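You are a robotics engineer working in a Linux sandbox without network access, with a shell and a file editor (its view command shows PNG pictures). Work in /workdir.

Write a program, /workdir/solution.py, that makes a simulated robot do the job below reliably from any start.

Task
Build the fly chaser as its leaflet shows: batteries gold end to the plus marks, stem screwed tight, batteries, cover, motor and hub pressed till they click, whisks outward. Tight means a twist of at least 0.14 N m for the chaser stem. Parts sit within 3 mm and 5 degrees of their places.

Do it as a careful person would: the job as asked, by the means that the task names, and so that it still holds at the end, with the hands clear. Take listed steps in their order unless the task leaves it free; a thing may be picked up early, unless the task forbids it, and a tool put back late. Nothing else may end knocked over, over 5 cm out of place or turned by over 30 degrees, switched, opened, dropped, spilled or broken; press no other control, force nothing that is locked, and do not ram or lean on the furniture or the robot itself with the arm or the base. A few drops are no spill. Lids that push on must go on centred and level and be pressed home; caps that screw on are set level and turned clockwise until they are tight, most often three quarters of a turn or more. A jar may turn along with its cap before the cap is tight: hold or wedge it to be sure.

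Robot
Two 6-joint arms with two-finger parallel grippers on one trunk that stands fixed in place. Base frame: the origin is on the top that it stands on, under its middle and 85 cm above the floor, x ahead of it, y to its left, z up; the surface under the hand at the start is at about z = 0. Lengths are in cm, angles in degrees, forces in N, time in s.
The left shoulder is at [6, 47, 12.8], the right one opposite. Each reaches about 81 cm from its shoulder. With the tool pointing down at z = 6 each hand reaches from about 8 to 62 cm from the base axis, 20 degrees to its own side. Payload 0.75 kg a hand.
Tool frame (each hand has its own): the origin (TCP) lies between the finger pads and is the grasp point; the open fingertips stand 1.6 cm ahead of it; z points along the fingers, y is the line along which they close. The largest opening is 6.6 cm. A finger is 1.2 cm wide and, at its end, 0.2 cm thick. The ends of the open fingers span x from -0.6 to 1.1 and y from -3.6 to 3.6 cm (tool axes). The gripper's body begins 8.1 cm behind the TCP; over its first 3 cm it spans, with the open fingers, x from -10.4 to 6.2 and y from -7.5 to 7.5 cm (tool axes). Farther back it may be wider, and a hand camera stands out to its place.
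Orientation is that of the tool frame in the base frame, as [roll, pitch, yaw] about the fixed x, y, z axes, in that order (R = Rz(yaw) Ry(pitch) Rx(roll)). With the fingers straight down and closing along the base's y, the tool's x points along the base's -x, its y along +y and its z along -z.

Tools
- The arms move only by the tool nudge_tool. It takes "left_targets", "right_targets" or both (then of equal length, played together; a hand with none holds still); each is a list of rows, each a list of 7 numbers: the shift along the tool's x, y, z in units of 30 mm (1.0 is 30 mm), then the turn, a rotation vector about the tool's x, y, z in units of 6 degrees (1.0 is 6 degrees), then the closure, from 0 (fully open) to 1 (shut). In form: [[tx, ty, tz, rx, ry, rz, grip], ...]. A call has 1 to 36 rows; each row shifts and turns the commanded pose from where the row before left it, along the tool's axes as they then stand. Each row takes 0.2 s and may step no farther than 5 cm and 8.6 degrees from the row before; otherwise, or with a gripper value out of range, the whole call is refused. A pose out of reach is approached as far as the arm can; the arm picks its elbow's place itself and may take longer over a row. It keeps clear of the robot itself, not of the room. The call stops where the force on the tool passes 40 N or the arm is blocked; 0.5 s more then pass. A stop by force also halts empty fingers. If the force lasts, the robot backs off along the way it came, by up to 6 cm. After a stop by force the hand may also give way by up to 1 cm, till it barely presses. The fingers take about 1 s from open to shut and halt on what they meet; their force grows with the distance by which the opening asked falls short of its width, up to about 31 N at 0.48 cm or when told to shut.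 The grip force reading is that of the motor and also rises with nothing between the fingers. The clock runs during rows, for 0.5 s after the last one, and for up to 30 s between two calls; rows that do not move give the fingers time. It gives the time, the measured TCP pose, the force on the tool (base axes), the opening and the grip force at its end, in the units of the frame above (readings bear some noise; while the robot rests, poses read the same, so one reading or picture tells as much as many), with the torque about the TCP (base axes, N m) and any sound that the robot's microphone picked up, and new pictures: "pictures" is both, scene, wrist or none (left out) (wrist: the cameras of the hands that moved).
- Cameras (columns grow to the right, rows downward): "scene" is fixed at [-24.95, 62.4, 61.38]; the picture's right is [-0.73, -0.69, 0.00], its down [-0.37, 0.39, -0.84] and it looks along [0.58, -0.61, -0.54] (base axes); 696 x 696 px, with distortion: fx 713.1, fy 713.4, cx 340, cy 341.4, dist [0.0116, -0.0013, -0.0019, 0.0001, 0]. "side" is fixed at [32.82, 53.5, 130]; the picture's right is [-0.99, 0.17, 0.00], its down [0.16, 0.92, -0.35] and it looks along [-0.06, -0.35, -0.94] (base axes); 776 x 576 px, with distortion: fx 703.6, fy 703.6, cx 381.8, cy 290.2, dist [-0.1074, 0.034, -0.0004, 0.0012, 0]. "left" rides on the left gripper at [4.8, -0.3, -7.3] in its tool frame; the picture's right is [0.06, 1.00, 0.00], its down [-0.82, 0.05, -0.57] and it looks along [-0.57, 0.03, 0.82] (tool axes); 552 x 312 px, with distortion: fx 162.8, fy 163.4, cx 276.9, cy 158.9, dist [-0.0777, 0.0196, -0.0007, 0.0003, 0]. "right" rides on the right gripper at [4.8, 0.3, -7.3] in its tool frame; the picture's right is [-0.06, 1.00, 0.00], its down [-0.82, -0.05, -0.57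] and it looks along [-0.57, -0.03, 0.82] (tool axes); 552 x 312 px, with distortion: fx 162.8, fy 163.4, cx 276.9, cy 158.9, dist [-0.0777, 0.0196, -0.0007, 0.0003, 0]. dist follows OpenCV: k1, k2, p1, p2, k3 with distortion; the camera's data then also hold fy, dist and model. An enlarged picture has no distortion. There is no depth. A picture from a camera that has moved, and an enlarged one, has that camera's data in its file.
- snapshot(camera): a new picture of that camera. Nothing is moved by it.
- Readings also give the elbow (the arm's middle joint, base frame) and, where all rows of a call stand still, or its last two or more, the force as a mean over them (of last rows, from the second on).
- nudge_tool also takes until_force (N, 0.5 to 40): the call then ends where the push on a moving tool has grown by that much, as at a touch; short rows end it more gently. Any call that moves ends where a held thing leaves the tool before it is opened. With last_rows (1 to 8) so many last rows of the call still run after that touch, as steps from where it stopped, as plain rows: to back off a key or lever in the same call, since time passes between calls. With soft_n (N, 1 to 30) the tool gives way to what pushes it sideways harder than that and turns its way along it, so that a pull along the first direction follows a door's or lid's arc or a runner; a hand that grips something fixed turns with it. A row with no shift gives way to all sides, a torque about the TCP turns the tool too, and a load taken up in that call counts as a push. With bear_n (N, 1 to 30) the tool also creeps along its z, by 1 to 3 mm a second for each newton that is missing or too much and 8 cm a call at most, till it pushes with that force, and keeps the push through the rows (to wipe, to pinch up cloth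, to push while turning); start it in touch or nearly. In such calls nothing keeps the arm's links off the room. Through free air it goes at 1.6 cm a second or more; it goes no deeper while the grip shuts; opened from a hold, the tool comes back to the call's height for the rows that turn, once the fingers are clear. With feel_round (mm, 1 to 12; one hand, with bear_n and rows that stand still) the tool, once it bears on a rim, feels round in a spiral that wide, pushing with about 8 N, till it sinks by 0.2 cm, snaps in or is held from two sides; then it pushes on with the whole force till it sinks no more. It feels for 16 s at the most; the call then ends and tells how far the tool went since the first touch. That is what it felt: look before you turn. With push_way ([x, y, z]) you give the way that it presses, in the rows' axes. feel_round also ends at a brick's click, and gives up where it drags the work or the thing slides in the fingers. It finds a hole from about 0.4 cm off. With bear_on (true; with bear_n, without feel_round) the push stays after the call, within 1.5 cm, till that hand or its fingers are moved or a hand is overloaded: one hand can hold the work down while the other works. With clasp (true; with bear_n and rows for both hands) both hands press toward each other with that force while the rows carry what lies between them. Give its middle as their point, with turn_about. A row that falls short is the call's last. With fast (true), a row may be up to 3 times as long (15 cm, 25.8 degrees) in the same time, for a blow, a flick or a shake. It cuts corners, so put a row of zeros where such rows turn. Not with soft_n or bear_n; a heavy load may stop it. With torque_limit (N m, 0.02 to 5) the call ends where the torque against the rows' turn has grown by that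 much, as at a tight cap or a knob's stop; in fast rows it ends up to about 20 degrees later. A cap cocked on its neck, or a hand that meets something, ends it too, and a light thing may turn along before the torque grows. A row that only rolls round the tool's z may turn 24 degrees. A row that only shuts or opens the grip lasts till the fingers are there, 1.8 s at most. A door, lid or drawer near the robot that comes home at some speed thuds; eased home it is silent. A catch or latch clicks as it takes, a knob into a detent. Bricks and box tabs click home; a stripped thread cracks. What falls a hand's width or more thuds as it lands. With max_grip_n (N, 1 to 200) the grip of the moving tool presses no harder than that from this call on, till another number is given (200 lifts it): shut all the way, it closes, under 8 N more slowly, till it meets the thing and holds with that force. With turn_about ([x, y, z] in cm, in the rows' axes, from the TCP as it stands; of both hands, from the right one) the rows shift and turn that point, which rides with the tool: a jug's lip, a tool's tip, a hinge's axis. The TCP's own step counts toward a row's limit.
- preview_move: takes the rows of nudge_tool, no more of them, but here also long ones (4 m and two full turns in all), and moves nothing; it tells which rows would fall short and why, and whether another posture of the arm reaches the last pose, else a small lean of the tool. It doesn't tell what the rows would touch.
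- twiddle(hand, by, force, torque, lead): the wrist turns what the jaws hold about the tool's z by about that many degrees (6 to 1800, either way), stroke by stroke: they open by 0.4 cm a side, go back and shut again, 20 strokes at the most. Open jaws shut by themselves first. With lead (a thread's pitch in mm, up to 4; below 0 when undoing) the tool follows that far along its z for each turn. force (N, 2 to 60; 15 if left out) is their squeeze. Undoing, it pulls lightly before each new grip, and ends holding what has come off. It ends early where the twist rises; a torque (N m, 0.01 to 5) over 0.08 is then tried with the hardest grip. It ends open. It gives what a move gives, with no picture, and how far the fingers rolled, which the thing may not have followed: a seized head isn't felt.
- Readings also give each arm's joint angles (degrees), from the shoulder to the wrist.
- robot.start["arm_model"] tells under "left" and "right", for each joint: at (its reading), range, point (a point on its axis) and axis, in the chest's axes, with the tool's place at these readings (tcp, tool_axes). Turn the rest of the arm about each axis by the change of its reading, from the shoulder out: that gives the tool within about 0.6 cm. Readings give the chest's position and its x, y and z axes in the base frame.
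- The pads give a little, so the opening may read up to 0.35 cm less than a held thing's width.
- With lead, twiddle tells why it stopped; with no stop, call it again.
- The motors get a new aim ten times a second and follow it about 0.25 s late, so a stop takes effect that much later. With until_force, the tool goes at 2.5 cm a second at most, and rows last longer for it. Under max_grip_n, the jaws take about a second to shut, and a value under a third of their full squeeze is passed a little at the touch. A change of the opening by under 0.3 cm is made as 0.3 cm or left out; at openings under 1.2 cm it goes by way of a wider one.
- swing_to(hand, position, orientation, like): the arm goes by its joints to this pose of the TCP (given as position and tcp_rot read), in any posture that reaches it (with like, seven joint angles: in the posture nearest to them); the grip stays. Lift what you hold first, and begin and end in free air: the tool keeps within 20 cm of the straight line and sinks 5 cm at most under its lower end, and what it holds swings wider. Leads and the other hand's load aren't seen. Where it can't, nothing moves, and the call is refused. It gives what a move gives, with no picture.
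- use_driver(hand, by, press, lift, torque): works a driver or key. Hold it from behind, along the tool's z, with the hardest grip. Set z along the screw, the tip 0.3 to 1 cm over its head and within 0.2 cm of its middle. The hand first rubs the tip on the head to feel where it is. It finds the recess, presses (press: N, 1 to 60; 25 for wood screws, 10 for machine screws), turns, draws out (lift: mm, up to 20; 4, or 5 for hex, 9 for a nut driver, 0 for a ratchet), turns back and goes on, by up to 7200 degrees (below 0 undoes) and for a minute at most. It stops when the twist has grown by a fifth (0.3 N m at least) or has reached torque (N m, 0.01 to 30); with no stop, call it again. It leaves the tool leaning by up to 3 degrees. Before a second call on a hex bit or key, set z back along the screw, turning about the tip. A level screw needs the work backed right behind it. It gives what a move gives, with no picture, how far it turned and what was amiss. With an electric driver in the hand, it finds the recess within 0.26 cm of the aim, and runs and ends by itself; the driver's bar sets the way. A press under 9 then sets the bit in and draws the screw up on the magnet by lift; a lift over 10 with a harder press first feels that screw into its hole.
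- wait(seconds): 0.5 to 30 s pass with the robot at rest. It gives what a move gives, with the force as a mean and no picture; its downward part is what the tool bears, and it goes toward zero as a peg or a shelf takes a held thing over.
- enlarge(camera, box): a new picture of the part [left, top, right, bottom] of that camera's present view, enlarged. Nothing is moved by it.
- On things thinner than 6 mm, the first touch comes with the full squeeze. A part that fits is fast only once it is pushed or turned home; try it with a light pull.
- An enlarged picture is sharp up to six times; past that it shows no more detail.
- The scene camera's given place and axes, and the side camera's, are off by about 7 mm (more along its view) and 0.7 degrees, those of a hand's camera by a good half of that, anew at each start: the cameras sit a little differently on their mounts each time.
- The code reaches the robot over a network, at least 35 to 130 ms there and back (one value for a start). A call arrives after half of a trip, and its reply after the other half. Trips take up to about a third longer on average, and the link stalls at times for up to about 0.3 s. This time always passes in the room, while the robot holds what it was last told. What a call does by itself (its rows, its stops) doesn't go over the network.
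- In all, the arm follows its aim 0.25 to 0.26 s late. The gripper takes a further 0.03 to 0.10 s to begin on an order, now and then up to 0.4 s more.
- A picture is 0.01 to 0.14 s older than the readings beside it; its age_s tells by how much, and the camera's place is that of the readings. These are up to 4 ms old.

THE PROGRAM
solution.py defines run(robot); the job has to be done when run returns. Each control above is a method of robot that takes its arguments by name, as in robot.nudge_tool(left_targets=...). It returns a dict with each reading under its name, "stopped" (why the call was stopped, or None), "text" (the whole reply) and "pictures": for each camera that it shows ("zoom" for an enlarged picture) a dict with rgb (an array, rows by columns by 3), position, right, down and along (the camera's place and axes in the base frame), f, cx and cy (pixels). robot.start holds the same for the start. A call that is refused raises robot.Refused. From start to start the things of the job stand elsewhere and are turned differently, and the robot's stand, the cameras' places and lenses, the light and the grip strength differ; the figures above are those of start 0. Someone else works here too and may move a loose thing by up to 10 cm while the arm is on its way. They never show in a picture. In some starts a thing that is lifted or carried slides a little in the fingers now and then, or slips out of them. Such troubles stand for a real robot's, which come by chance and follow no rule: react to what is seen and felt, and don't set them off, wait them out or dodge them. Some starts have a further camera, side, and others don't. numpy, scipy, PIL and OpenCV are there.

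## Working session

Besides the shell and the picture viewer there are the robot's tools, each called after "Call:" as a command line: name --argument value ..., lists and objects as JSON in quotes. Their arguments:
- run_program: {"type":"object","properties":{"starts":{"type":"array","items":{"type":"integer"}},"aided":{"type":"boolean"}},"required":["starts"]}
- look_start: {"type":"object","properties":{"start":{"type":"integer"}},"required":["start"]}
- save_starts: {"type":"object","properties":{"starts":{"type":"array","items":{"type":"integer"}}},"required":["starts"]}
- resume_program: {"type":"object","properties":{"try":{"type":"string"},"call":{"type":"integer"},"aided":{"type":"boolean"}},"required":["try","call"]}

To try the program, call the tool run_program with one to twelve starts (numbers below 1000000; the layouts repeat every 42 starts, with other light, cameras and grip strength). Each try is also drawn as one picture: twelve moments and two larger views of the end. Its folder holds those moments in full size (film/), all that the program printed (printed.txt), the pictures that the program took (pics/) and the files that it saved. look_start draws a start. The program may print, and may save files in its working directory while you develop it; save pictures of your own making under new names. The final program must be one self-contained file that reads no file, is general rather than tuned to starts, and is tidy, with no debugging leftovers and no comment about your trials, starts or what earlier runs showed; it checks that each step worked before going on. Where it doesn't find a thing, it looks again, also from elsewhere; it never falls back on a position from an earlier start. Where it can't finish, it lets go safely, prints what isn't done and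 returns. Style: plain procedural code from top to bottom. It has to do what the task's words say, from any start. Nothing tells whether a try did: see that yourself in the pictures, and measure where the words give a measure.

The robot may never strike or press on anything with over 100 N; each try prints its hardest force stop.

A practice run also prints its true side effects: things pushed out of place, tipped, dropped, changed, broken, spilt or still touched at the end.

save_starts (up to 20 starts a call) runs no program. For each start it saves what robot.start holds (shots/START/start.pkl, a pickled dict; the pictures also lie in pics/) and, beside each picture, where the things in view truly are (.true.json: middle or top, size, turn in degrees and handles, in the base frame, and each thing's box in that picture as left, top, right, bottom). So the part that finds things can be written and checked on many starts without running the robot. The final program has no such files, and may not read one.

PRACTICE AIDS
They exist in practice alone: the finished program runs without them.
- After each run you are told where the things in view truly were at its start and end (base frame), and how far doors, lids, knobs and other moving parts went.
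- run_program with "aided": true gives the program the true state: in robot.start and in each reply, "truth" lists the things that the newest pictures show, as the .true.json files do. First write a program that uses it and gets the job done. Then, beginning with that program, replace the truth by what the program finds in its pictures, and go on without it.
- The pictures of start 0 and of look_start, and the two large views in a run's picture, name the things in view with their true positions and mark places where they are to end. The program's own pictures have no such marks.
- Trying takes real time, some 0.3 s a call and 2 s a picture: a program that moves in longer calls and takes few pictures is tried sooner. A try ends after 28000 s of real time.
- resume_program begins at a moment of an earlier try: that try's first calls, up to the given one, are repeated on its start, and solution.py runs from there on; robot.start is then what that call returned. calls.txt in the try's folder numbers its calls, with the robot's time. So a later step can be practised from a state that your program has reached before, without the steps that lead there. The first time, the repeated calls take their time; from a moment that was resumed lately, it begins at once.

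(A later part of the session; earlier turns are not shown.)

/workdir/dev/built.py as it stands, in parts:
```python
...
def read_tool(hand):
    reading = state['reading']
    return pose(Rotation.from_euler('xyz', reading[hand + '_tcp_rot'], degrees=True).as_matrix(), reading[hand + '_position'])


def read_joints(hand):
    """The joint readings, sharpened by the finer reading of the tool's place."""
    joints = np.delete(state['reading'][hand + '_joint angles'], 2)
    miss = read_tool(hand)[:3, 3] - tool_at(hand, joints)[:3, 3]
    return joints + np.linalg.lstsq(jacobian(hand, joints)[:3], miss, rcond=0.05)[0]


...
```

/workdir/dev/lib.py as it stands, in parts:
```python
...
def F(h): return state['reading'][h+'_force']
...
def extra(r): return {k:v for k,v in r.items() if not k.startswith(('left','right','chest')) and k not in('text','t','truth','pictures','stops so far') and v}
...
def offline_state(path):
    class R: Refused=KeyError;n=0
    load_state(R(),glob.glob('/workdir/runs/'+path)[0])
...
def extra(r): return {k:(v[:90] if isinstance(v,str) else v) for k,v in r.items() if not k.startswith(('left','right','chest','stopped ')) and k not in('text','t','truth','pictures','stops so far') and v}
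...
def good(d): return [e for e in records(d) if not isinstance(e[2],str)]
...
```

```bash
cd /workdir; cat > /tmp/a.py <<'E'
exec(open('/workdir/dev/lib.py').read())
import sys
d='086_start8503';offline_state(d+'/ck_*_stock.pkl');L=good('/workdir/runs/'+d);print(state['left']['offsets'])
def show(a,b):
    for n in range(a,b):
        r=L[n][2]
        if 'left_position' not in r: continue
        state['reading']=r;T=read_tool('left');q=read_joints('left')
        print(n,L[n][0][:5],T[:3,3],'z',T[:3,2],'x',T[:3,0],'q',q.round(1),'fold %.1f'%(q[2]+0.4*q[4]*np.cos(np.radians(q[3]))),F('left'),extra(r))
show(190,216);show(267,283)
print(L[205][2]['text'])
E
python3 /tmp/a.py; grep -n "TROUBLE\|plan" runs/089*/log.txt | head; grep -l "out of reach" runs/0[6-8]*/log.txt; cat src/h_room.py
```

```text
[ 0.65 -0.49  0.51  0.94 -4.52  1.06]
190 nudge [21.53 46.42 10.73] z [-0.25  0.11 -0.96] x [-0.84  0.48  0.27] q [  7.7 -23.3 138.5  -4.4  80.2 -20.5] fold 170.5 [4.0, 0.7, 0.2] {}
191 swing [20.42 44.37  7.07] z [-0.4   0.25 -0.88] x [ 0.54  0.84 -0.01] q [  19.   -10.6  139.3   -6.5   79.2 -101.3] fold 170.8 [0.7, 1.1, 3.5] {}
192 nudge [19.81 44.75  5.52] z [-0.41  0.25 -0.88] x [ 0.55  0.84 -0.02] q [  18.3   -9.3  141.9   -6.5   75.4 -101.9] fold 171.9 [1.1, -2.5, 2.6] {}
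193 wait [19.8  44.76  5.48] z [-0.41  0.25 -0.88] x [ 0.55  0.84 -0.02] q [  18.3   -9.3  142.    -6.5   75.3 -102. ] fold 171.9 [0.3, -2.3, 3.1] {}
195 nudge [19.37 44.99  4.22] z [-0.43  0.23 -0.87] x [ 0.53  0.84 -0.04] q [  16.8   -7.2  143.4   -5.8   72.6 -103. ] fold 172.3 [1.2, -2.2, 3.1] {}
196 nudge [19.33 45.06  4.  ] z [-0.43  0.23 -0.87] x [ 0.53  0.85 -0.04] q [  16.5   -7.   143.7   -5.8   71.9 -103.1] fold 172.3 [0.5, -2.2, 3.7] {}
197 nudge [19.29 45.08  3.89] z [-0.43  0.23 -0.88] x [ 0.53  0.85 -0.04] q [  16.5   -7.   143.9   -5.9   71.5 -103.1] fold 172.4 [3.6, -2.8, 3.4] {}
198 nudge [19.3  45.06  3.8 ] z [-0.42  0.23 -0.88] x [ 0.53  0.84 -0.04] q [  16.5   -6.9  144.    -5.8   71.2 -103.1] fold 172.4 [2.9, -1.9, 5.5] {}
199 nudge [19.29 45.07  3.79] z [-0.43  0.23 -0.88] x [ 0.53  0.85 -0.04] q [  16.5   -6.9  144.1   -5.9   71.2 -103.1] fold 172.4 [2.6, -1.4, 4.4] {}
200 nudge [19.28 45.07  3.79] z [-0.43  0.23 -0.88] x [ 0.53  0.85 -0.04] q [  16.5   -6.9  144.1   -5.9   71.2 -103.1] fold 172.4 [3.5, -2.0, 3.6] {}
201 nudge [19.28 45.07  3.78] z [-0.43  0.23 -0.88] x [ 0.53  0.85 -0.04] q [  16.5   -6.9  144.1   -5.9   71.2 -103.1] fold 172.4 [3.1, -2.1, 2.6] {}
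202 nudge [19.27 45.07  3.78] z [-0.43  0.23 -0.88] x [ 0.53  0.85 -0.04] q [  16.5   -6.9  144.1   -5.8   71.2 -103.1] fold 172.4 [4.0, -2.5, 3.9] {}
203 nudge [19.27 45.07  3.77] z [-0.43  0.23 -0.88] x [ 0.53  0.85 -0.04] q [  16.5   -6.9  144.1   -5.8   71.1 -103.1] fold 172.4 [3.7, -1.9, 4.3] {}
204 nudge [19.27 45.08  3.77] z [-0.43  0.23 -0.88] x [ 0.53  0.85 -0.04] q [  16.5   -6.9  144.1   -5.9   71.1 -103.1] fold 172.4 [3.8, -2.0, 3.9] {}
205 nudge [19.27 45.08  3.77] z [-0.43  0.23 -0.88] x [ 0.53  0.85 -0.04] q [  16.5   -6.9  144.1   -5.9   71.1 -103.1] fold 172.4 [3.6, -0.8, 4.4] {}
206 nudge [19.27 45.08  3.77] z [-0.43  0.23 -0.88] x [ 0.53  0.85 -0.04] q [  16.5   -6.9  144.1   -5.9   71.1 -103.1] fold 172.4 [3.2, -1.9, 3.2] {}
207 nudge [19.26 45.08  3.76] z [-0.43  0.23 -0.88] x [ 0.53  0.85 -0.04] q [  16.5   -6.9  144.1   -5.8   71.1 -103.1] fold 172.4 [4.0, -2.1, 4.1] {}
208 nudge [19.27 45.08  3.76] z [-0.43  0.23 -0.88] x [ 0.53  0.85 -0.04] q [  16.5   -6.9  144.1   -5.8   71.1 -103.1] fold 172.4 [3.4, -1.4, 5.1] {}
209 nudge [19.27 45.08  3.75] z [-0.43  0.23 -0.88] x [ 0.53  0.85 -0.04] q [  16.5   -6.9  144.1   -5.8   71.1 -103.1] fold 172.4 [2.9, -1.6, 3.7] {}
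210 nudge [19.27 45.08  3.75] z [-0.43  0.23 -0.88] x [ 0.53  0.85 -0.04] q [  16.5   -6.9  144.1   -5.8   71.1 -103.1] fold 172.4 [4.3, -1.8, 3.5] {}
211 nudge [19.26 45.11  3.75] z [-0.43  0.23 -0.88] x [ 0.53  0.85 -0.04] q [  16.4   -6.8  144.1   -5.9   71.1 -103.1] fold 172.4 [3.2, -0.9, 4.9] {}
212 nudge [19.27 45.1   3.75] z [-0.43  0.23 -0.88] x [ 0.53  0.85 -0.04] q [  16.4   -6.8  144.1   -5.9   71.1 -103.1] fold 172.4 [2.1, -2.8, -0.1] {}
213 nudge [20.46 44.34  5.36] z [-0.41  0.2  -0.89] x [ 0.52  0.85 -0.05] q [  16.5   -8.3  140.8   -4.7   74.7 -103.2] fold 170.5 [-0.7, 1.8, -5.1] {}
214 nudge [20.49 44.32  5.39] z [-0.41  0.2  -0.89] x [ 0.52  0.85 -0.05] q [  16.5   -8.4  140.7   -4.6   74.7 -103.2] fold 170.5 [0.4, 0.7, -5.3] {}
215 nudge [20.79 44.25  5.43] z [-0.4   0.2  -0.89] x [ 0.52  0.85 -0.04] q [  16.5   -8.4  140.4   -4.7   74.4 -103. ] fold 170.1 [2.0, 0.9, -4.5] {}
267 nudge [21.4  46.34 14.35] z [ 0.    0.15 -0.99] x [-0.61  0.78  0.12] q [ 13.7 -37.5 139.3  -8.8  80.3 -37.1] fold 171.1 [1.4, -2.1, 1.0] {}
268 swing [21.11 45.2   7.35] z [-0.51  0.06 -0.86] x [ 0.45  0.87 -0.21] q [   6.7   -7.1  136.     0.1   82.2 -114.2] fold 168.9 [-5.2, -1.9, 1.1] {}
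269 nudge [20.26 45.23  5.67] z [-0.52  0.05 -0.85] x [ 0.45  0.86 -0.22] q [   6.5   -5.7  138.9    0.4   78.3 -114.6] fold 170.2 [0.7, -0.1, 2.5] {}
270 wait [20.22 45.2   5.62] z [-0.52  0.05 -0.85] x [ 0.45  0.86 -0.23] q [   6.6   -5.5  138.9    0.5   78.3 -114.8] fold 170.2 [0.4, -2.1, 1.9] {}
272 nudge [19.78 45.39  4.72] z [-0.52  0.04 -0.85] x [ 0.45  0.86 -0.23] q [   5.7   -5.1  140.7    0.7   75.8 -115.4] fold 171.0 [1.2, -0.8, 2.8] {}
273 nudge [19.72 45.42  4.47] z [-0.52  0.04 -0.85] x [ 0.45  0.86 -0.23] q [   5.7   -4.8  141.     0.6   75.1 -115.4] fold 171.0 [0.9, -1.3, 4.0] {}
274 nudge [19.65 45.41  4.26] z [-0.52  0.04 -0.85] x [ 0.45  0.86 -0.23] q [   5.7   -4.6  141.3    0.6   74.6 -115.5] fold 171.1 [1.2, -1.6, 3.6] {}
275 nudge [19.59 45.44  4.12] z [-0.52  0.04 -0.85] x [ 0.45  0.86 -0.23] q [   5.7   -4.4  141.5    0.6   74.2 -115.5] fold 171.2 [1.5, -2.4, 1.9] {}
276 nudge [19.46 45.43  3.93] z [-0.52  0.04 -0.85] x [ 0.45  0.86 -0.23] q [   5.7   -4.3  141.9    0.7   73.7 -115.5] fold 171.4 [1.0, -0.7, 2.7] {}
277 nudge [19.38 45.42  3.78] z [-0.52  0.04 -0.85] x [ 0.45  0.86 -0.23] q [   5.7   -4.1  142.1    0.7   73.3 -115.5] fold 171.4 [1.6, -1.3, 3.3] {}
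278 nudge [19.3  45.43  3.61] z [-0.52  0.04 -0.85] x [ 0.45  0.86 -0.23] q [   5.7   -3.9  142.4    0.7   72.8 -115.5] fold 171.5 [1.7, -1.5, 3.7] {}
279 nudge [19.2  45.45  3.39] z [-0.52  0.04 -0.85] x [ 0.44  0.87 -0.23] q [   5.6   -3.7  142.8    0.7   72.2 -115.5] fold 171.7 [0.8, -0.4, 3.6] {}
280 nudge [19.12 45.45  3.19] z [-0.52  0.04 -0.85] x [ 0.44  0.87 -0.23] q [   5.6   -3.5  143.1    0.8   71.6 -115.5] fold 171.7 [1.6, 2.0, 3.2] {}
281 nudge [18.97 45.35  3.03] z [-0.52  0.03 -0.85] x [ 0.44  0.87 -0.24] q [   5.6   -3.3  143.4    1.1   71.3 -115.5] fold 171.9 [0.9, -0.2, 3.2] {}
282 nudge [18.93 45.37  3.  ] z [-0.52  0.03 -0.85] x [ 0.44  0.87 -0.24] q [   5.6   -3.3  143.5    1.1   71.2 -115.5] fold 172.0 [2.5, -0.9, 4.5] {}
t: 208.1
left_position: [19.27, 45.08, 3.77]
left_tcp_rot: [-151.3, 2.3, 57.8]
left_force: [3.6, -0.8, 4.4]
left_ft_torque: [0.11, 0.3, 0.13]
left_opening: 2.18
left_grip_force: 0.2
left_joint angles: [16.5, -6.9, 0.0, 144.1, -5.9, 71.1, -103.1]
left_elbow: [8.2, 46.3, 43.29]
right_position: [24.82, -37.92, 30.25]
right_tcp_rot: [-177.3, 3.6, -177.7]
right_force: [0.9, 0.8, -0.3]
right_ft_torque: [-0.01, -0.08, -0.09]
right_opening: 6.6
right_grip_force: 0.1
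right_joint angles: [29.6, -27.8, 0.0, 102.3, -4.2, 103.6, 26.3]
right_elbow: [-1.6, -51.3, 42.13]
left joints allow a turn about the tool's z of: [70.0, -270.0]
chest position: [0.01, -0.01, 12.81]
chest axes: [[1.0, 0.0, 0.0], [0.0, 1.0, 0.0], [0.0, 0.0, 1.0]]
9:112 plan left direct 5.71 [-0.44  0.    1.13] [-0.09  0.17 -0.98] 1.44 1.8 
35:185 plan left relay 45.93 [0.   0.74 1.18] [-0.34  0.22 -0.91] 5.0 1.6 
37:191 TROUBLE left hand out of reach, approached as far as the arm can
42:207 plan left direct 57.11 [-0.11  0.59  1.34] [-0.44  0.05 -0.9 ] 1.44 0.8 
69:290 plan left direct 0.57 [ 0.2  -0.    4.13] [-0.   -0.01 -1.  ] 1.32 1.8 
101:386 plan left direct 3.01 [-0.04  0.4  10.41] [ 0.04 -0.41 -0.91] 2.18 1.8 
155:610 plan left direct 7.42 [-0.08  0.76  2.42] [-0.04 -0.4  -0.91] 3.4 1.8 
190:697 plan right direct 16.5 [2.91 0.   1.85] [-0.67 -0.32 -0.67] 1.44 1.8 
227:810 plan left direct 1.71 [0.2  0.   1.78] [-0.    0.01 -1.  ] 1.4 1.8 
251:888 plan left direct 9.55 [-0.41  0.    1.83] [ 0.23  0.09 -0.97] 1.4 1.8 
runs/065_start30/log.txt
runs/089_start554713/log.txt


# ---------------------------------------------------------------------------
# Getting to know the table: survey, calibration and the things that stand about
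# ---------------------------------------------------------------------------

# Places of the tool for the survey: x, y toward the hand's own side, z, and how far it leans forward.
SURVEY = dict(left=[(18, 33, 25, 0), (33, 36, 27, 15), (25, 28, 31, 50), (35, 15, 26, 15), (18, 10, 25, 0)],
              right=[(18, 20, 25, 0), (33, 22, 27, 15), (25, 8, 31, 50), (35, 3, 26, 15), (18, -1, 25, 0)])


def zone(x, y, z, T=np.eye(4), name='zone'):
    """A box that the arms keep out of."""
    return dict(name=name, shape=make_shape([(HIDDEN, box(x, y, z))]), T=T)


def wide_views(hand):
    """Two pictures that cover what the camera sees above the fingers."""
    return [picture(hand, (column, 0), 150) for column in (150, 402)]


def survey():
    """Pictures of the whole table by the empty hands; after trouble they are taken from other places."""
    views = []
    for hand in [hand for hand in HANDS if state[hand]['held'] is None]:
        park(OTHER[hand])
        grip(hand, FULL_OPENING)
        for x, y, z, tilt in SURVEY[hand]:
            T = pose(rot(-tilt * Y) @ DOWN, (x, y * np.sign(SHOULDER[hand][1]), z))
            T = moved(T, min(state['doubt'], 3) * state['random'].uniform(-1, 1, 6) * [1, 1.5, 0, 2, 2, 10])
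            postures = joints_for(hand, np.array([shift(-0.5 * up, 0, up) @ T for up in (0, 4, 8, 12)]))
            postures = postures[joint_room(postures) > 3]
            for joints in postures[room_at(hand, postures, obstacles(hand)) > 3][:1]:
                with suppress(NoWay):
                    travel(hand, joints)
                    views += wide_views(hand)
    if not views:
        raise Trouble('there is no room to look from')
    return views


def circle_base(base):
    """Close-ups of the base from postures that differ as much as they can."""
    views, weights = [], [2, 2, 2, 1, 1, 0.7]
    for hand in HANDS[::-1]:
        park(OTHER[hand])
        used = [posture(hand)]
        for _ in range(6):
            postures = viewpoints(hand, middle_of(base), (21, 33), (40, 90))[0]
            novelty = cdist(postures * weights, np.array(used) * weights).min(1)
            for k in np.argsort(0.15 * effort(hand, postures) - np.minimum(novelty, 90))[:1]:
                used.append(postures[k])
                travel(hand, postures[k])
                views += [close_up(hand, corners_of(base), 3.5), picture(hand)]
    return views[::2], views[1::2]


def slid_pose(views, body, radius, yaws):
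    """The likeliest pose of a big thing that may be slid within a radius, and turned by these yaws."""
    poses = [moved(body['T'], np.r_[0, 0, 0, yaw * Z]) for yaw in yaws]
    return max(search(views, body['shape'], poses, disc_of(radius, 0.7), 0.8), key=lambda guess: guess[0])[1]


def find_furniture(views, name, point, radius, yaws):
    """Looks for a big thing that stands level on the table near a point."""
    body = make_body(name, shift(*point[:2], 0))
    views = best_views(views, skin_of(body), 6)
    body['T'] = slid_pose(views, body, radius, yaws)
    return body if refine(views, body, 14, ((2, 2, 0.1), (0.3, 0.3, 4))) > 0.3 else None


def calibrate(views):
    """Finds the joints' offsets, the base and the board.  Returns all the views that were used."""
    bases = [base for view in views for base in islice(candidates([view], 'base'), 1)]
    if not bases:
        raise Trouble('the base is not in sight')
    base = max(bases, key=lambda body: body['proof'])
    close, wide = circle_base(base)
    sightings = [s for view in close for s in sighting(view, base, 6)]
    if min(sum(s['hand'] == hand for s in sightings) for hand in HANDS) < 4:
        raise Trouble('the base did not show in enough pictures')
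    solve_offsets(sightings, [base])
    for view in views + close + wide:
        place_view(view)
    wood = cv2.blur(paint_map(views, WOOD), (int(62 / CELL), int(23 / CELL)), borderType=cv2.BORDER_CONSTANT)
    board = find_furniture(views, 'board', GROUND.reshape(-1, 3)[wood.argmax()], 4, range(-6, 7, 2))
    if board is None:
        raise Trouble('the board is not in sight')
    sightings = [s for view in close for s in sighting(view, base, 0)] + [s for view in wide + views for s in sighting(view, board, 1)]
    misfits = solve_offsets(sightings, [base, board])
    note('cal',len(sightings),misfits.round(0),state['left']['offsets'],state['right']['offsets'])  # debug
    if min(sum(s['hand'] == hand and s['body'] is base and m < 8 for s, m in zip(sightings, misfits)) for hand in HANDS) < 4:
        raise Trouble('the sightings of the base do not agree')
    state['things'] += [board, base]
    return [place_view(view) for view in views + wide]


def furnish(views):
    """Adds what stands behind the board, and keeps the arms high beyond its ends and where nothing was made out."""
    board = named('board')[0]['T']
    things = [zone((-13, 3), (43, 90), (0, 11), board), zone((3, 50), (51, 90), (0, 30), board),
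              zone((8, 18), (-80, -38), (0, 4), board), zone((18, 40), (-80, -33), (0, 19), board)]
    for name, x, y, radius, yaw, unseen in (('leaflet', 26, -10, 8, 9, ((13, 40), (-35, 14), (0, 27))),
                                            ('scale', 27, 22, 10, 20, ((13, 45), (10, 35), (0, 21))),
                                            ('printer', 26, 41, 5, 6, ((9, 40), (33, 51), (0, 11)))):
        body = find_furniture(views, name, apply(board, (x, y, 0)), radius, np.linspace(-yaw, yaw, 7))
        things.append(zone(*unseen, board) if body is None else body)
    return things
```

```bash
cd /workdir && ls && wc -l src/*.py && cat src/d_arm.py
```

```text
dev
pics
runs
shots
solution.py
src
start0
    82 src/a_math.py
   141 src/b_shapes.py
   264 src/c_fit.py
   122 src/d_arm.py
   350 src/e_move.py
   173 src/f_look.py
   166 src/g_find.py
   108 src/h_room.py
   269 src/i_grasp.py
   275 src/j_hold.py
   213 src/j_seat.py
   269 src/k_job.py
  2432 total


# ---------------------------------------------------------------------------
# The arms: kinematics and clearance
# ---------------------------------------------------------------------------

HANDS = ('left', 'right')
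OTHER = dict(left='right', right='left')
SHOULDER = dict(left=np.array([6, 47, 12.8]), right=np.array([6, -47, 12.8]))
SIGNS = dict(left=np.array([-1, 1, 1, -1, 1, -1]), right=np.ones(6))
LOWEST, HIGHEST = np.array([-175, -104, 2, -175, -105, -175]), np.array([175, 70, 178, 175, 126, 175])
UPPER_ARM, FOREARM, HAND_LENGTH = np.array([5.955, 0, 30]), 30.0, 19.98
MOUNTS = dict(left=pose(rot([-28.05, -26.48, 83.54]), (4.77, -0.27, -7.37)),
              right=pose(rot([-26.78, -28.58, 90.17]), (4.8, 0.27, -7.37)))
FULL_OPENING = 6.6


def hinge(axis, degrees):
    """Turns about the axis with this number, as a stack of poses."""
    i, j = (axis + 1) % 3, (axis + 2) % 3
    T = np.zeros(np.shape(degrees) + (4, 4)) + np.eye(4)
    T[..., i, i] = T[..., j, j] = np.cos(np.radians(degrees))
    T[..., j, i] = np.sin(np.radians(degrees))
    T[..., i, j] = -T[..., j, i]
    return T


def links(hand, joints):
    """The poses of upper arm, forearm and tool, for one set of joint angles or many."""
    a = np.moveaxis(joints * SIGNS[hand], -1, 0)
    upper = shift(SHOULDER[hand]) @ hinge(2, a[0]) @ hinge(1, a[1])
    fore = upper @ shift(UPPER_ARM) @ hinge(1, a[2])
    return upper, fore, fore @ shift(FOREARM * Z) @ hinge(2, a[3]) @ hinge(1, a[4]) @ hinge(2, a[5]) @ shift(HAND_LENGTH * Z)


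def tool_at(hand, joints):
    return links(hand, joints)[2]


def joints_for(hand, T, near=None):
    """Joint angles for tool poses, with the wrist least twisted or nearest to a posture; nan where out of reach."""
    x, y, z = np.moveaxis(T[..., :3, 3] - HAND_LENGTH * T[..., :3, 2] - SHOULDER[hand], -1, 0)
    upper, kink = norm(UPPER_ARM), np.arctan2(UPPER_ARM[0], UPPER_ARM[2])
    cos = (x ** 2 + y ** 2 + z ** 2 - upper ** 2 - FOREARM ** 2) / (2 * upper * FOREARM)
    bend = np.arccos(np.where(abs(cos) < 1, cos, np.nan))
    lean = np.arctan2(np.hypot(x, y), z) - np.arctan2(FOREARM * np.sin(bend), upper + FOREARM * cos)
    arm = np.degrees([np.arctan2(y, x), lean - kink, bend + kink])
    M = hinge(1, -arm[1] - arm[2]) @ hinge(2, -arm[0]) @ T
    both = [np.stack([*arm, *np.degrees([np.arctan2(k * M[..., 1, 2], k * M[..., 0, 2]), k * np.arccos(M[..., 2, 2].clip(-1, 1)),
                                         np.arctan2(k * M[..., 2, 1], -k * M[..., 2, 0])])], -1) * SIGNS[hand] for k in BOTH]
    cost = [abs(q[..., 3:4]) if near is None else abs(q - near)[..., 3:5].sum(-1, keepdims=True) for q in both]
    return np.where(cost[0] < cost[1], *both)


def joint_room(joints):
    """Degrees that a posture keeps from the joints' stops, from the straight elbow and from folding the hand on to the shoulder."""
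    room = np.minimum(np.minimum(joints - LOWEST, HIGHEST - joints).min(-1), joints[..., 2] - 22)
    folded = joints[..., 2] + 0.4 * joints[..., 4] * np.cos(np.radians(joints[..., 3]))
    return np.nan_to_num(np.minimum(room, 176 - folded), nan=-99)


def ball_row(a, b, radius, count):
    return np.column_stack([np.linspace(a, b, count), np.full(count, radius)])


FINGER_BALLS = np.concatenate([ball_row((x0, y, z), (x1, y, z), r, 4) for x0, x1, y, z, r in (
    (-0.4, 0.85, 0.1, 1.48, 0.1), (-0.4, 0.9, 0.18, 1.0, 0.17), (-0.4, 0.9, 0.3, 0.45, 0.26), (-0.45, 0.9, 0.47, -0.2, 0.36),
    (-0.6, 0.95, 0.7, -1.0, 0.5), (-0.8, 1.05, 0.97, -2.0, 0.65), (-1.1, 1.4, 1.3, -3.2, 0.85), (-1.6, 1.7, 1.6, -4.8, 1.15),
    (-0.7, 0.7, 1.9, -6.8, 1.4))])
HAND_BALLS = np.concatenate([
    ball_row((-1.0, -6.1, -9.3), (-1.0, 6.1, -9.3), 1.7, 7), ball_row((1.0, -6.1, -9.3), (1.0, 6.1, -9.3), 1.7, 7),
    ball_row((0, 0, -12.2), (0, 0, -20), 3.5, 4), ball_row((3.2, 0, -9), (5, 0, -8), 1.3, 2),
    ball_row((-6.7, -1.2, -12), (-6.7, 1.2, -12), 1.9, 2), ball_row((-8.9, -1.2, -10.8), (-8.9, 1.2, -10.8), 1.9, 2),
    ball_row((-4, 0, -12), (-4, 0, -12), 1.8, 1)])
FOREARM_BALLS = np.concatenate([ball_row((0, 0, 0), (0, 0, 0), 5, 1), ball_row((0, 0, 4), (0, 0, 27), 3.9, 7)])
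UPPER_BALLS = ball_row((0, 0, 14), (0, 0, 30), 3.6, 5)
FINGERS = 2 * len(FINGER_BALLS)


def carried(T, balls):
    """Balls, given in the frame of a pose or of a stack of poses, in the world."""
    middles = balls[:, :3] @ np.swapaxes(T[..., :3, :3], -1, -2) + T[..., None, :3, 3]
    return np.concatenate([middles, np.broadcast_to(balls[:, 3:], middles.shape[:-1] + (1,))], -1)


def hand_balls(opening):
    return np.concatenate([(FINGER_BALLS + [0, opening / 2, 0, 0]) * [1, k, 1, 1] for k in BOTH] + [HAND_BALLS])


def arm_balls(hand, joints, tool_balls):
    """Balls that cover an arm, beginning with those that ride on its tool."""
    upper, fore, tool = links(hand, joints)
    return np.concatenate([carried(tool, tool_balls), carried(fore, FOREARM_BALLS), carried(upper, UPPER_BALLS)], -2)


def off_box(points, low, high):
    out = np.maximum(low - points, points - high)
    return norm(np.maximum(out, 0)) + np.minimum(out.max(-1), 0)


def clearance(balls, bodies, most=4.0):
    """How far each ball is from the bodies, less the leeway that a body asks for."""
    flat = balls.reshape(-1, 4).astype(np.float32)
    room = np.full(len(flat), most, np.float32)
    for body in bodies:
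        radii = flat[:, 3] + np.float32(body.get('leeway', 0))
        if 'balls' in body:
            local, middles = flat[:, :3], body['balls'][:, :3]
            rows = np.flatnonzero(off_box(local, middles.min(0) - 5, middles.max(0) + 5) - radii < room)
            apart = cdist(local[rows], middles) - body['balls'][:, 3]
            room[rows] = np.minimum(room[rows], apart.min(1) - radii[rows])
            continue
        bounds = body['shape']['bounds']
        local = apply(inv(body['T']), flat[:, :3]).astype(np.float32)
        near = np.flatnonzero(off_box(local, bounds[:, 0].min(0), bounds[:, 1].max(0)) - radii < room)
        for (low, high), planes in zip(bounds, body['shape']['planes']) if len(near) else ():
            apart = off_box(local[near], low, high) - radii[near]
            close = apart < room[near]
            rows = near[close]
            outside = (local[rows] @ planes[:, :3].T + planes[:, 3]).max(1) - radii[rows]
            room[rows] = np.minimum(room[rows], np.maximum(apart[close], outside))
    return room.reshape(balls.shape[:-1])
```

```bash
cd /workdir && cat src/i_grasp.py
```

```text
# ---------------------------------------------------------------------------
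# Choosing grasps
# ---------------------------------------------------------------------------

FINGERTIP = np.array([0.42, 0, 1.51])


def grasps(points, toward, closing, width, beyond, tilts=(0,), cost=0.0, seats=False, aside=0.2):
    """A family of grasps about points of a part: the fingers come toward them, leaning by the tilts about the line
    that they close along, and their tips reach beyond them, or less far at a cost."""
    poses, costs = [], []
    for (k, point), tilt, less, side in product(enumerate(points), tilts, (0, 0.3, 0.55), BOTH):
        z, slant = rot(tilt * closing) @ toward, np.radians(abs(tilt))
        R = frames(np.cross(side * closing, z), z)
        depth = (beyond - less - 0.6 * np.sin(slant)) / np.cos(slant)
        if depth > 0.1 and beyond - less > 0.22:
            poses.append(pose(R, point) @ shift(-aside, 0, min(depth, beyond + 0.2) - 1.58))
            costs.append(cost + 1.5 * k + 4 * less + 10 * (beyond - less < 0.3) + abs(tilt) / 10)
    return dict(poses=np.array(poses), costs=np.array(costs), width=width, seats=seats)


def presses(top, closing, span, cost=0.0):
    """A family of ways to set both fingertips, so far apart, on the top of a part: flat, or with the corner that leads."""
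    poses, costs = [], []
    for tilt, side in product(ALL_TILTS[:7], BOTH):
        tip = FINGERTIP + np.sign(tilt) * np.array([0.51, 0, -0.04])
        poses.append(pose(frames(np.cross(side * closing, -Z), -Z), (top + 0.1) * Z) @ turn(-(tilt + 4.4) * Y) @ shift(-tip))
        costs.append(cost + abs(tilt) / 8)
    return dict(poses=np.array(poses), costs=np.array(costs), width=span, seats=False)


def clear_of_hand(name, family):
    """The grasps of a family that keep the part away from the gripper's body and its camera."""
    keep = clearance(carried(family['poses'], HAND_BALLS), [make_body(name, np.eye(4))]).min(1) > 2.6
    return dict(family, poses=family['poses'][keep], costs=family['costs'][keep])


SOME_TILTS, ALL_TILTS = (0, 12, -12, 24, -24), (0, 12, -12, 24, -24, 36, -36, 48, -48)
GRASPS = {name: [clear_of_hand(name, family) for family in families] for name, families in dict(
    battery=[grasps([(0, 0, 0)], -Z, Y, 1.44, 0.8, ALL_TILTS, seats=True),
             grasps([(1.7, 0, 0), (-1.7, 0, 0)], -Z, Y, 1.44, 0.8, ALL_TILTS, 3),
             grasps([(0, 0, 0.25)], -Z, X, 5.0, 0.45, (0,), 5)] + [
        grasps([(1.8 * k, 0, 0)], -k * X, Y, 1.44, 0.7, SOME_TILTS, 5) for k in BOTH],
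    cover=[grasps([(0, 0, 3.3)], -Z, Y, 1.32, 0.75, SOME_TILTS + (36, -36), seats=True),
           grasps([(0, 0, 3.3)], -Z, X, 4.02, 0.75, SOME_TILTS, 5, seats=True)] + [
        grasps([(0, 3.27 * k, 0.8)], Z, Y, 0.2, 0.8, ALL_TILTS, 5) for k in BOTH] + [
        grasps([(1.3 * k, 0, 3.3)], -k * X, Y, 1.32, 0.7, (0,), 5) for k in BOTH],
    stem=[grasps([(0, 0, 10)], -Z, Y, 2.18, 1.2, SOME_TILTS, seats=True),
          grasps([(0, 0, 8.5), (0, 0, 6), (0, 0, 4)], -X, Y, 2.18, 1.0, ALL_TILTS, 1, seats=True)],
    motor=[grasps([(0, 0, 2.6)], -Z, Y, 3.4, 1.2, SOME_TILTS, seats=True),
           grasps([(0, 0, 2.3), (0, 0, 1.2)], -X, Y, 3.4, 1.0, ALL_TILTS, 1, seats=True)],
    hub=[grasps([(0, 0, 0.85)], -Z, Y, 1.79, 0.65, SOME_TILTS + (36, -36), seats=True),
         grasps([(2.1, 0, 0.85)], -Z, Y, 1.44, 0.65, ALL_TILTS, 4, seats=True),
         grasps([(0, 0, 0.85)], -Z, X, 5.4, 0.65, SOME_TILTS, 6, seats=True),
         grasps([(2.1, 0, 0.8)], Z, Y, 1.44, 0.6, SOME_TILTS, 3)] + [
        grasps([(2.1, 0, 0.8)], k * Y, Z, 1.59, 0.6, SOME_TILTS, 3) for k in BOTH] + [
        grasps([(2.1, 0, 0.8)], -X, closing, 1.5, 0.6, SOME_TILTS, 4) for closing in (Y, Z)],
    whisk=[grasps([(0, 0, 0.85)], -Z, Y, 1.4, 0.65, SOME_TILTS + (36, -36), seats=True)] + [
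        grasps([(3.5, 0, 1), (5, 0, 1), (7, 0, 1)], k * Y, Z, 0.18, 0.7, SOME_TILTS, 3) for k in BOTH] + [
        grasps([(9, 0, 1), (11, 0, 1), (12.6, 0, 1)], k * Y, Z, 0.18, 0.9, ALL_TILTS, 10) for k in BOTH] + [
        grasps([(3, 0, 1), (4.5, 0, 1)], k * Z, Y, 1.6, 0.7, ALL_TILTS[:7], 12) for k in BOTH] + [
        grasps([(0, 0, -0.88)], Z, closing, 0.8, 0.5, SOME_TILTS, 3) for closing in (X, Y)]).items()}
ROUND = np.arange(0, 360, 12)
ALIKE = dict(battery=hinge(0, ROUND), cover=hinge(2, [0, 180]), stem=hinge(2, ROUND),
             motor=hinge(2, ROUND), hub=hinge(2, [0, 180]), whisk=hinge(2, [0]))
SPARE = (1.8, 0.8)
BACK_OFF = 5.0
NONE = dict(cost=np.inf)
WAYS = {'direct': dict(cost=0, tries=200), 'handover': dict(cost=12, tries=10), 'relay': dict(cost=20, tries=3),
        'two handovers': dict(cost=28, tries=4)}


def comfort(postures):
    """A cost for postures near the joints' stops, with the elbow or the wrist straight, or the wrist much twisted."""
    cost = np.maximum(18 - joint_room(postures), 0) / 4 + np.maximum(35 - abs(postures[..., 4]), 0) / 8
    cost += np.maximum(abs(postures[..., 3]) - 50, 0) / 25 + np.maximum(postures[..., 2] - 125, 0) / 5 + np.maximum(40 - postures[..., 2], 0) / 2
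    return np.where((joint_room(postures) > 2.5) & (abs(postures[..., 4]) > 12), cost, np.inf)


def work_costs(hand, poses, away, width, bodies, near=0.05, needed=BACK_OFF):
    """The cost of bringing the tool to each of these poses, with the fingers so far open, by a way that is free for so many cm.

    The fingers should keep more than a least clearance, above all at their sides."""
    postures = joints_for(hand, poses)
    cost, balls = comfort(postures), hand_balls(width)
    for far, least in ((0, near - 0.25), (BACK_OFF / 2, near - 0.15), (BACK_OFF, 0.4), (1.7 * BACK_OFF, 0.4)):
        ok, barred = np.flatnonzero(np.isfinite(cost)), np.inf if far <= needed else 3.0
        back = poses[ok]
        back[:, :3, 3] += far * np.broadcast_to(away, (len(poses), 3))[ok]
        joints = joints_for(hand, back, postures[ok])
        strain = np.where(abs(joints - postures[ok]).max(1) < 35, comfort(joints) / 4, np.inf)
        cost[ok] += np.minimum(strain, barred)
        joints, ok = joints[np.isfinite(strain)], ok[np.isfinite(strain)]
        if len(ok):
            arm = arm_balls(hand, joints, balls)
            room = clearance(arm, bodies)
            fingers, rest = room[:, :FINGERS].min(1), room[:, FINGERS:].min(1)
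            cost[ok] += np.where((fingers > least) & (rest > 0.6), np.maximum(2.5 - rest, 0), barred)
            if far == 0:
                beside = clearance(arm[:, :FINGERS] + [0, 0, 0.25, 0.25], bodies, 1).min(1)
                cost[ok] += 6 * np.maximum(0.25 - fingers, 0) + 100 * np.maximum(near - fingers, 0)
                cost[ok] += 40 * np.maximum(near - beside, 0) * (near > 0)
    return cost


def closing_costs(poses, wide, width, bodies):
    """A cost for things that the fingers would meet as they close from one opening to another."""
    rooms = [clearance(carried(poses, hand_balls(w)[:FINGERS]), bodies, 0).min(1) for w in np.linspace(wide, width + 0.1, 5)]
    return 200 * (rooms[0] - np.min(rooms, 0))


def pick_costs(hand, body, poses, width):
    """For each of these poses of the tool, the cost of taking a part of this width there, and how far to open for it."""
    costs, widths, bodies = np.full(len(poses), np.inf), np.zeros(len(poses)), things_but(body)
    tried = np.flatnonzero((poses[:, 2, 2] < -0.35) & (abs(poses[:, 2, 1]) < 0.5))
    for extra, wide in enumerate(np.minimum(np.add(width, SPARE), FULL_OPENING)):
        cost = 3 * extra + work_costs(hand, poses[tried], -poses[tried, :3, 2], wide, bodies)
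        cost[np.isfinite(cost)] += closing_costs(poses[tried[np.isfinite(cost)]], wide, width, bodies)
        better = cost < costs[tried]
        costs[tried[better]], widths[tried[better]] = cost[better], wide
        tried = tried[cost > 8]
    ok = np.flatnonzero(np.isfinite(costs))
    costs[ok] += work_costs(hand, poses[ok], Z, width, bodies, -np.inf, BACK_OFF / 2) / 3
    for T in state['tried']:
        costs += ramp(norm(poses[:, :3, 3] - T[:3, 3]), 2.5, 1) * (4 + 8 * ramp(angle(poses[:, :3, 2], T[:3, 2]), 30, 8))
    return costs + 10 * abs(poses[:, 2, 1]) + state['random'].uniform(0, state['doubt'], len(poses)), widths


def picks(hand, body, family, leans=(0,)):
    """The ways of taking a lying part with the grasps of a family; where the hand leans aside, the part tips as it is gripped."""
    holds = (ALIKE[body['name']][:, None] @ family['poses']).reshape(-1, 4, 4)
    reaches = (holds @ shift(Z) @ hinge(0, leans)[:, None] @ shift(-Z)).reshape(-1, 4, 4)
    costs, widths = pick_costs(hand, body, body['T'] @ reaches, family['width'])
    costs += np.repeat(np.abs(leans), len(holds)) * 0.7
    count = len(family['costs'])
    best = costs.reshape(-1, count).argmin(0) * count + np.arange(count)
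    return [dict(hand=hand, cost=costs[k] + cost, grasp=holds[k % len(holds)], reach=reaches[k], open=widths[k],
                 width=family['width'], seats=family['seats']) for k, cost in zip(best, family['costs']) if np.isfinite(costs[k])]


def seat_costs(hand, body, goals, grasps, width):
    """The costs of setting a part down, for each goal and grasp, and those goals; they include the poses that look alike."""
    goals = (np.array(goals)[:, None] @ ALIKE[body['name']]).reshape(-1, 4, 4)
    flat = (goals[:, None] @ grasps).reshape(-1, 4, 4)
    costs = np.full(len(flat), np.inf)
    level = np.flatnonzero((abs(flat[:, 2, 1]) < 0.25) & (flat[:, 2, 2] < 0.1))
    costs[level] = 20 * abs(flat[level, 2, 1]) + 4 * (1 + flat[level, 2, 2]) + state['random'].uniform(0, state['doubt'], len(level))
    for away in (Z + 0 * flat[:, :3, 2], -flat[:, :3, 2]):
        costs[level] += work_costs(hand, flat[level], away[level], width + 0.5, things_but(body), -0.12) / 2
        level = level[np.isfinite(costs[level])]
    costs[level] += abs(joints_for(hand, flat[level])[:, 5]) / 120
    return costs.reshape(len(goals), -1), goals


def offers(hand, body, goals):
    """The grasps that a hand may take a part over with: those that set it at a goal or, without goals, all."""
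    found = []
    for family in GRASPS[body['name']]:
        if family['seats'] or goals is None:
            costs = family['costs'] + (seat_costs(hand, body, goals, family['poses'], family['width'])[0].min(0) if goals else 0)
            found += [dict(hand=hand, cost=cost, grasp=alike @ grasp, open=min(family['width'] + SPARE[0], FULL_OPENING),
                           width=family['width'], seats=family['seats'])
                      for grasp, cost in zip(family['poses'], costs) if np.isfinite(cost) for alike in ALIKE[body['name']]]
    return found


def beside(hold, takes):
    """The best of the takes that leave room for the hand that holds the part."""
    takes = [take for take in takes if take['grasp'][:3, 2] @ hold['grasp'][:3, 2] < 0.52]
    takes = sorted(takes, key=lambda take: take['cost'] + state['random'].uniform(0, 4))[:250]
    giving = [dict(balls=carried(hold['grasp'] @ shift(-back * Z), hand_balls(hold['width'] + spare))) for back, spare in ((0, 0), (1.5, 1))]
    rooms = (clearance(carried(take['grasp'], hand_balls(take['open'])), giving, 1).min() for take in takes)
    return [dict(take, cost=take['cost'] + 12 * max(0.6 - room, 0)) for take, room in zip(takes, rooms) if room > 0.15]


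def meetings(hold, body, takes):
    """Yields the ways for the other hand to take a part from this hold, the best first; each tells the giver's posture.

    The part is held out so that its weight does not swing it about the fingertips."""
    giver, taker, random = hold['hand'], OTHER[hold['hand']], state['random']
    if not takes:
        return
    places = np.zeros((4000, 4, 4)) + np.eye(4)
    places[:, :3, :3] = Rotation.random(len(places), random_state=random).as_matrix()
    places[:, :3, 3] = random.uniform((18, -22, 9), (38, 22, 28), (len(places), 3))
    postures = joints_for(giver, places @ hold['grasp'])
    swinging = places[:, 2, :3] @ np.cross(apply(inv(body['T']), middle_of(body)) - hold['grasp'][:3, 3], hold['grasp'][:3, 1])
    costs = comfort(postures) + abs(places[:, 1, 3]) / 20 + (places[:, 2, 3] - 9) / 5 + np.maximum(abs(swinging) - 2, 0)
    keep = np.flatnonzero(costs < 7)[:500]
    skin = carried(inv(hold['grasp']), body['shape']['skin'])
    keep = keep[room_at(giver, postures[keep], things_but(body), np.vstack([hand_balls(hold['width']), skin])) > 3.5]
    poses = places[keep, None] @ np.array([take['grasp'] for take in takes])
    costs = costs[keep, None] + comfort(joints_for(taker, poses)) + [take['cost'] for take in takes] + 2 * poses[..., 2, 2]
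    for k in np.argsort(costs, axis=None)[:80]:
        i, j = divmod(k, len(takes))
        T, own, joints = poses[i, j][None], (places[keep[i]] @ hold['grasp'])[None], postures[keep[i]]
        bodies = things_but(body) + [dict(balls=arm_balls(giver, joints, hand_balls(hold['width'])))]
        cost = costs[i, j] + work_costs(taker, T, -T[:, :3, 2], takes[j]['open'], bodies)[0]
        if np.isfinite(cost):
            bodies[-1] = dict(balls=arm_balls(taker, joints_for(taker, T[0]), hand_balls(takes[j]['width'])))
            if np.isfinite(work_costs(giver, own, -own[:, :3, 2], hold['width'] + 1, bodies)[0]):
                yield dict(takes[j], reach=takes[j]['grasp'], cost=cost, posture=joints)


def lay_places(hold, body):
    """Free places on the board where a hand can lay a part from this hold, each with its cost, the best first."""
    name, board = body['name'], named('board')
    rests = [rest for rest, _ in PARTS[name]['rests'] if name != 'battery' or rest == UPRIGHT]
    goals = np.array([resting(name, rest, yaw, apply(board[0]['T'], (x, y, 0))) for rest in rests
                      for yaw, x, y in state['random'].uniform((0, -8, -27), (360, 8, 27), (120, 3))])
    skins = carried(shift(0.5 * Z) @ goals, body['shape']['skin'])
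    goals = goals[(clearance(skins, solid_things(body)).min(1) > 3) & (clearance(skins, board).min(1) > 0)
                  & lies_over('board', skins[..., :3], 1).all(1)]
    if not len(goals):
        return []
    costs, goals = seat_costs(hold['hand'], body, shift(0.2 * Z) @ goals, hold['grasp'][None], hold['width'])
    costs, goals = costs.reshape(-1, len(ALIKE[name])), goals.reshape(-1, len(ALIKE[name]), 4, 4)
    places = [dict(cost=row.min(), place=alike[row.argmin()]) for row, alike in zip(costs, goals) if np.isfinite(row.min())]
    return sorted(places, key=lambda place: place['cost'])


def way_on(hold, body, goals, way):
    """The first step, with the cost of all, for getting a held part to one of the goals in this way."""
    hand, other = hold['hand'], OTHER[hold['hand']]
    if way == 'direct' and hold['seats']:
        return dict(cost=seat_costs(hand, body, goals, hold['grasp'][None], hold['width'])[0].min())
    if way == 'handover':
        return next(meetings(hold, body, beside(hold, offers(other, body, goals))), NONE)
    if way == 'two handovers':
        finals = offers(hand, body, goals)
        takes = list(islice((take for take in beside(hold, offers(other, body, None)) if beside(take, finals)), 25)) if finals else []
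        for meeting in islice(meetings(hold, body, takes), 0, 30, 5):
            last = next(meetings(meeting, body, beside(meeting, finals)), None)
            if last is not None:
                return dict(meeting, cost=meeting['cost'] + last['cost'] / 2)
    if way == 'relay':
        finishers, others = [hand for hand in HANDS if offers(hand, body, goals)], state['things']
        places = sorted(lay_places(hold, body), key=lambda lay: lay['cost'] + min(
            [norm(lay['place'][:3, 3] - SHOULDER[finisher]) / 3 for finisher in finishers], default=0))[:6]
        try:
            state['things'] = things_but(body)
            return cheapest(dict(lay, cost=lay['cost'] + choose_pick(dict(body, T=lay['place']), goals, ['direct'])['cost'])
                            for lay in places)
        finally:
            state['things'] = others
    return NONE


def cheapest(plans):
    return min(plans, key=lambda plan: plan['cost'], default=NONE)


def choose_pick(body, goals, ways=tuple(WAYS)):
    """The best way to take a lying part so that it can be brought to one of the goals."""
    finishers, best = [hand for hand in HANDS if offers(hand, body, goals)], NONE
    for leans in [(0,)] + [(-24, -12, 12, 24)] * (len(ALIKE[body['name']]) < 3 and len(ways) > 1):
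        if best['cost'] < 30:
            break
        kinds = [sorted(picks(hand, body, family, leans), key=lambda hold: hold['cost']) for hand in HANDS
                 for family in GRASPS[body['name']] if len(ways) > 1 or (family['seats'] and hand in finishers)]
        ranked = sorted(((hold['cost'] + 2 * rank, hold) for kind in kinds for rank, hold in enumerate(kind)), key=lambda entry: entry[0])
        for way in ways:
            holds = [hold for _, hold in ranked if way == 'relay' or (OTHER[hold['hand']] if way == 'handover' else hold['hand']) in finishers]
            for hold in holds[:WAYS[way]['tries']]:
                if hold['cost'] + WAYS[way]['cost'] + 3 * (way != 'direct') < best['cost']:
                    best = cheapest([best, dict(hold, way=way, cost=hold['cost'] + WAYS[way]['cost'] + way_on(hold, body, goals, way)['cost'])])
    return best
```

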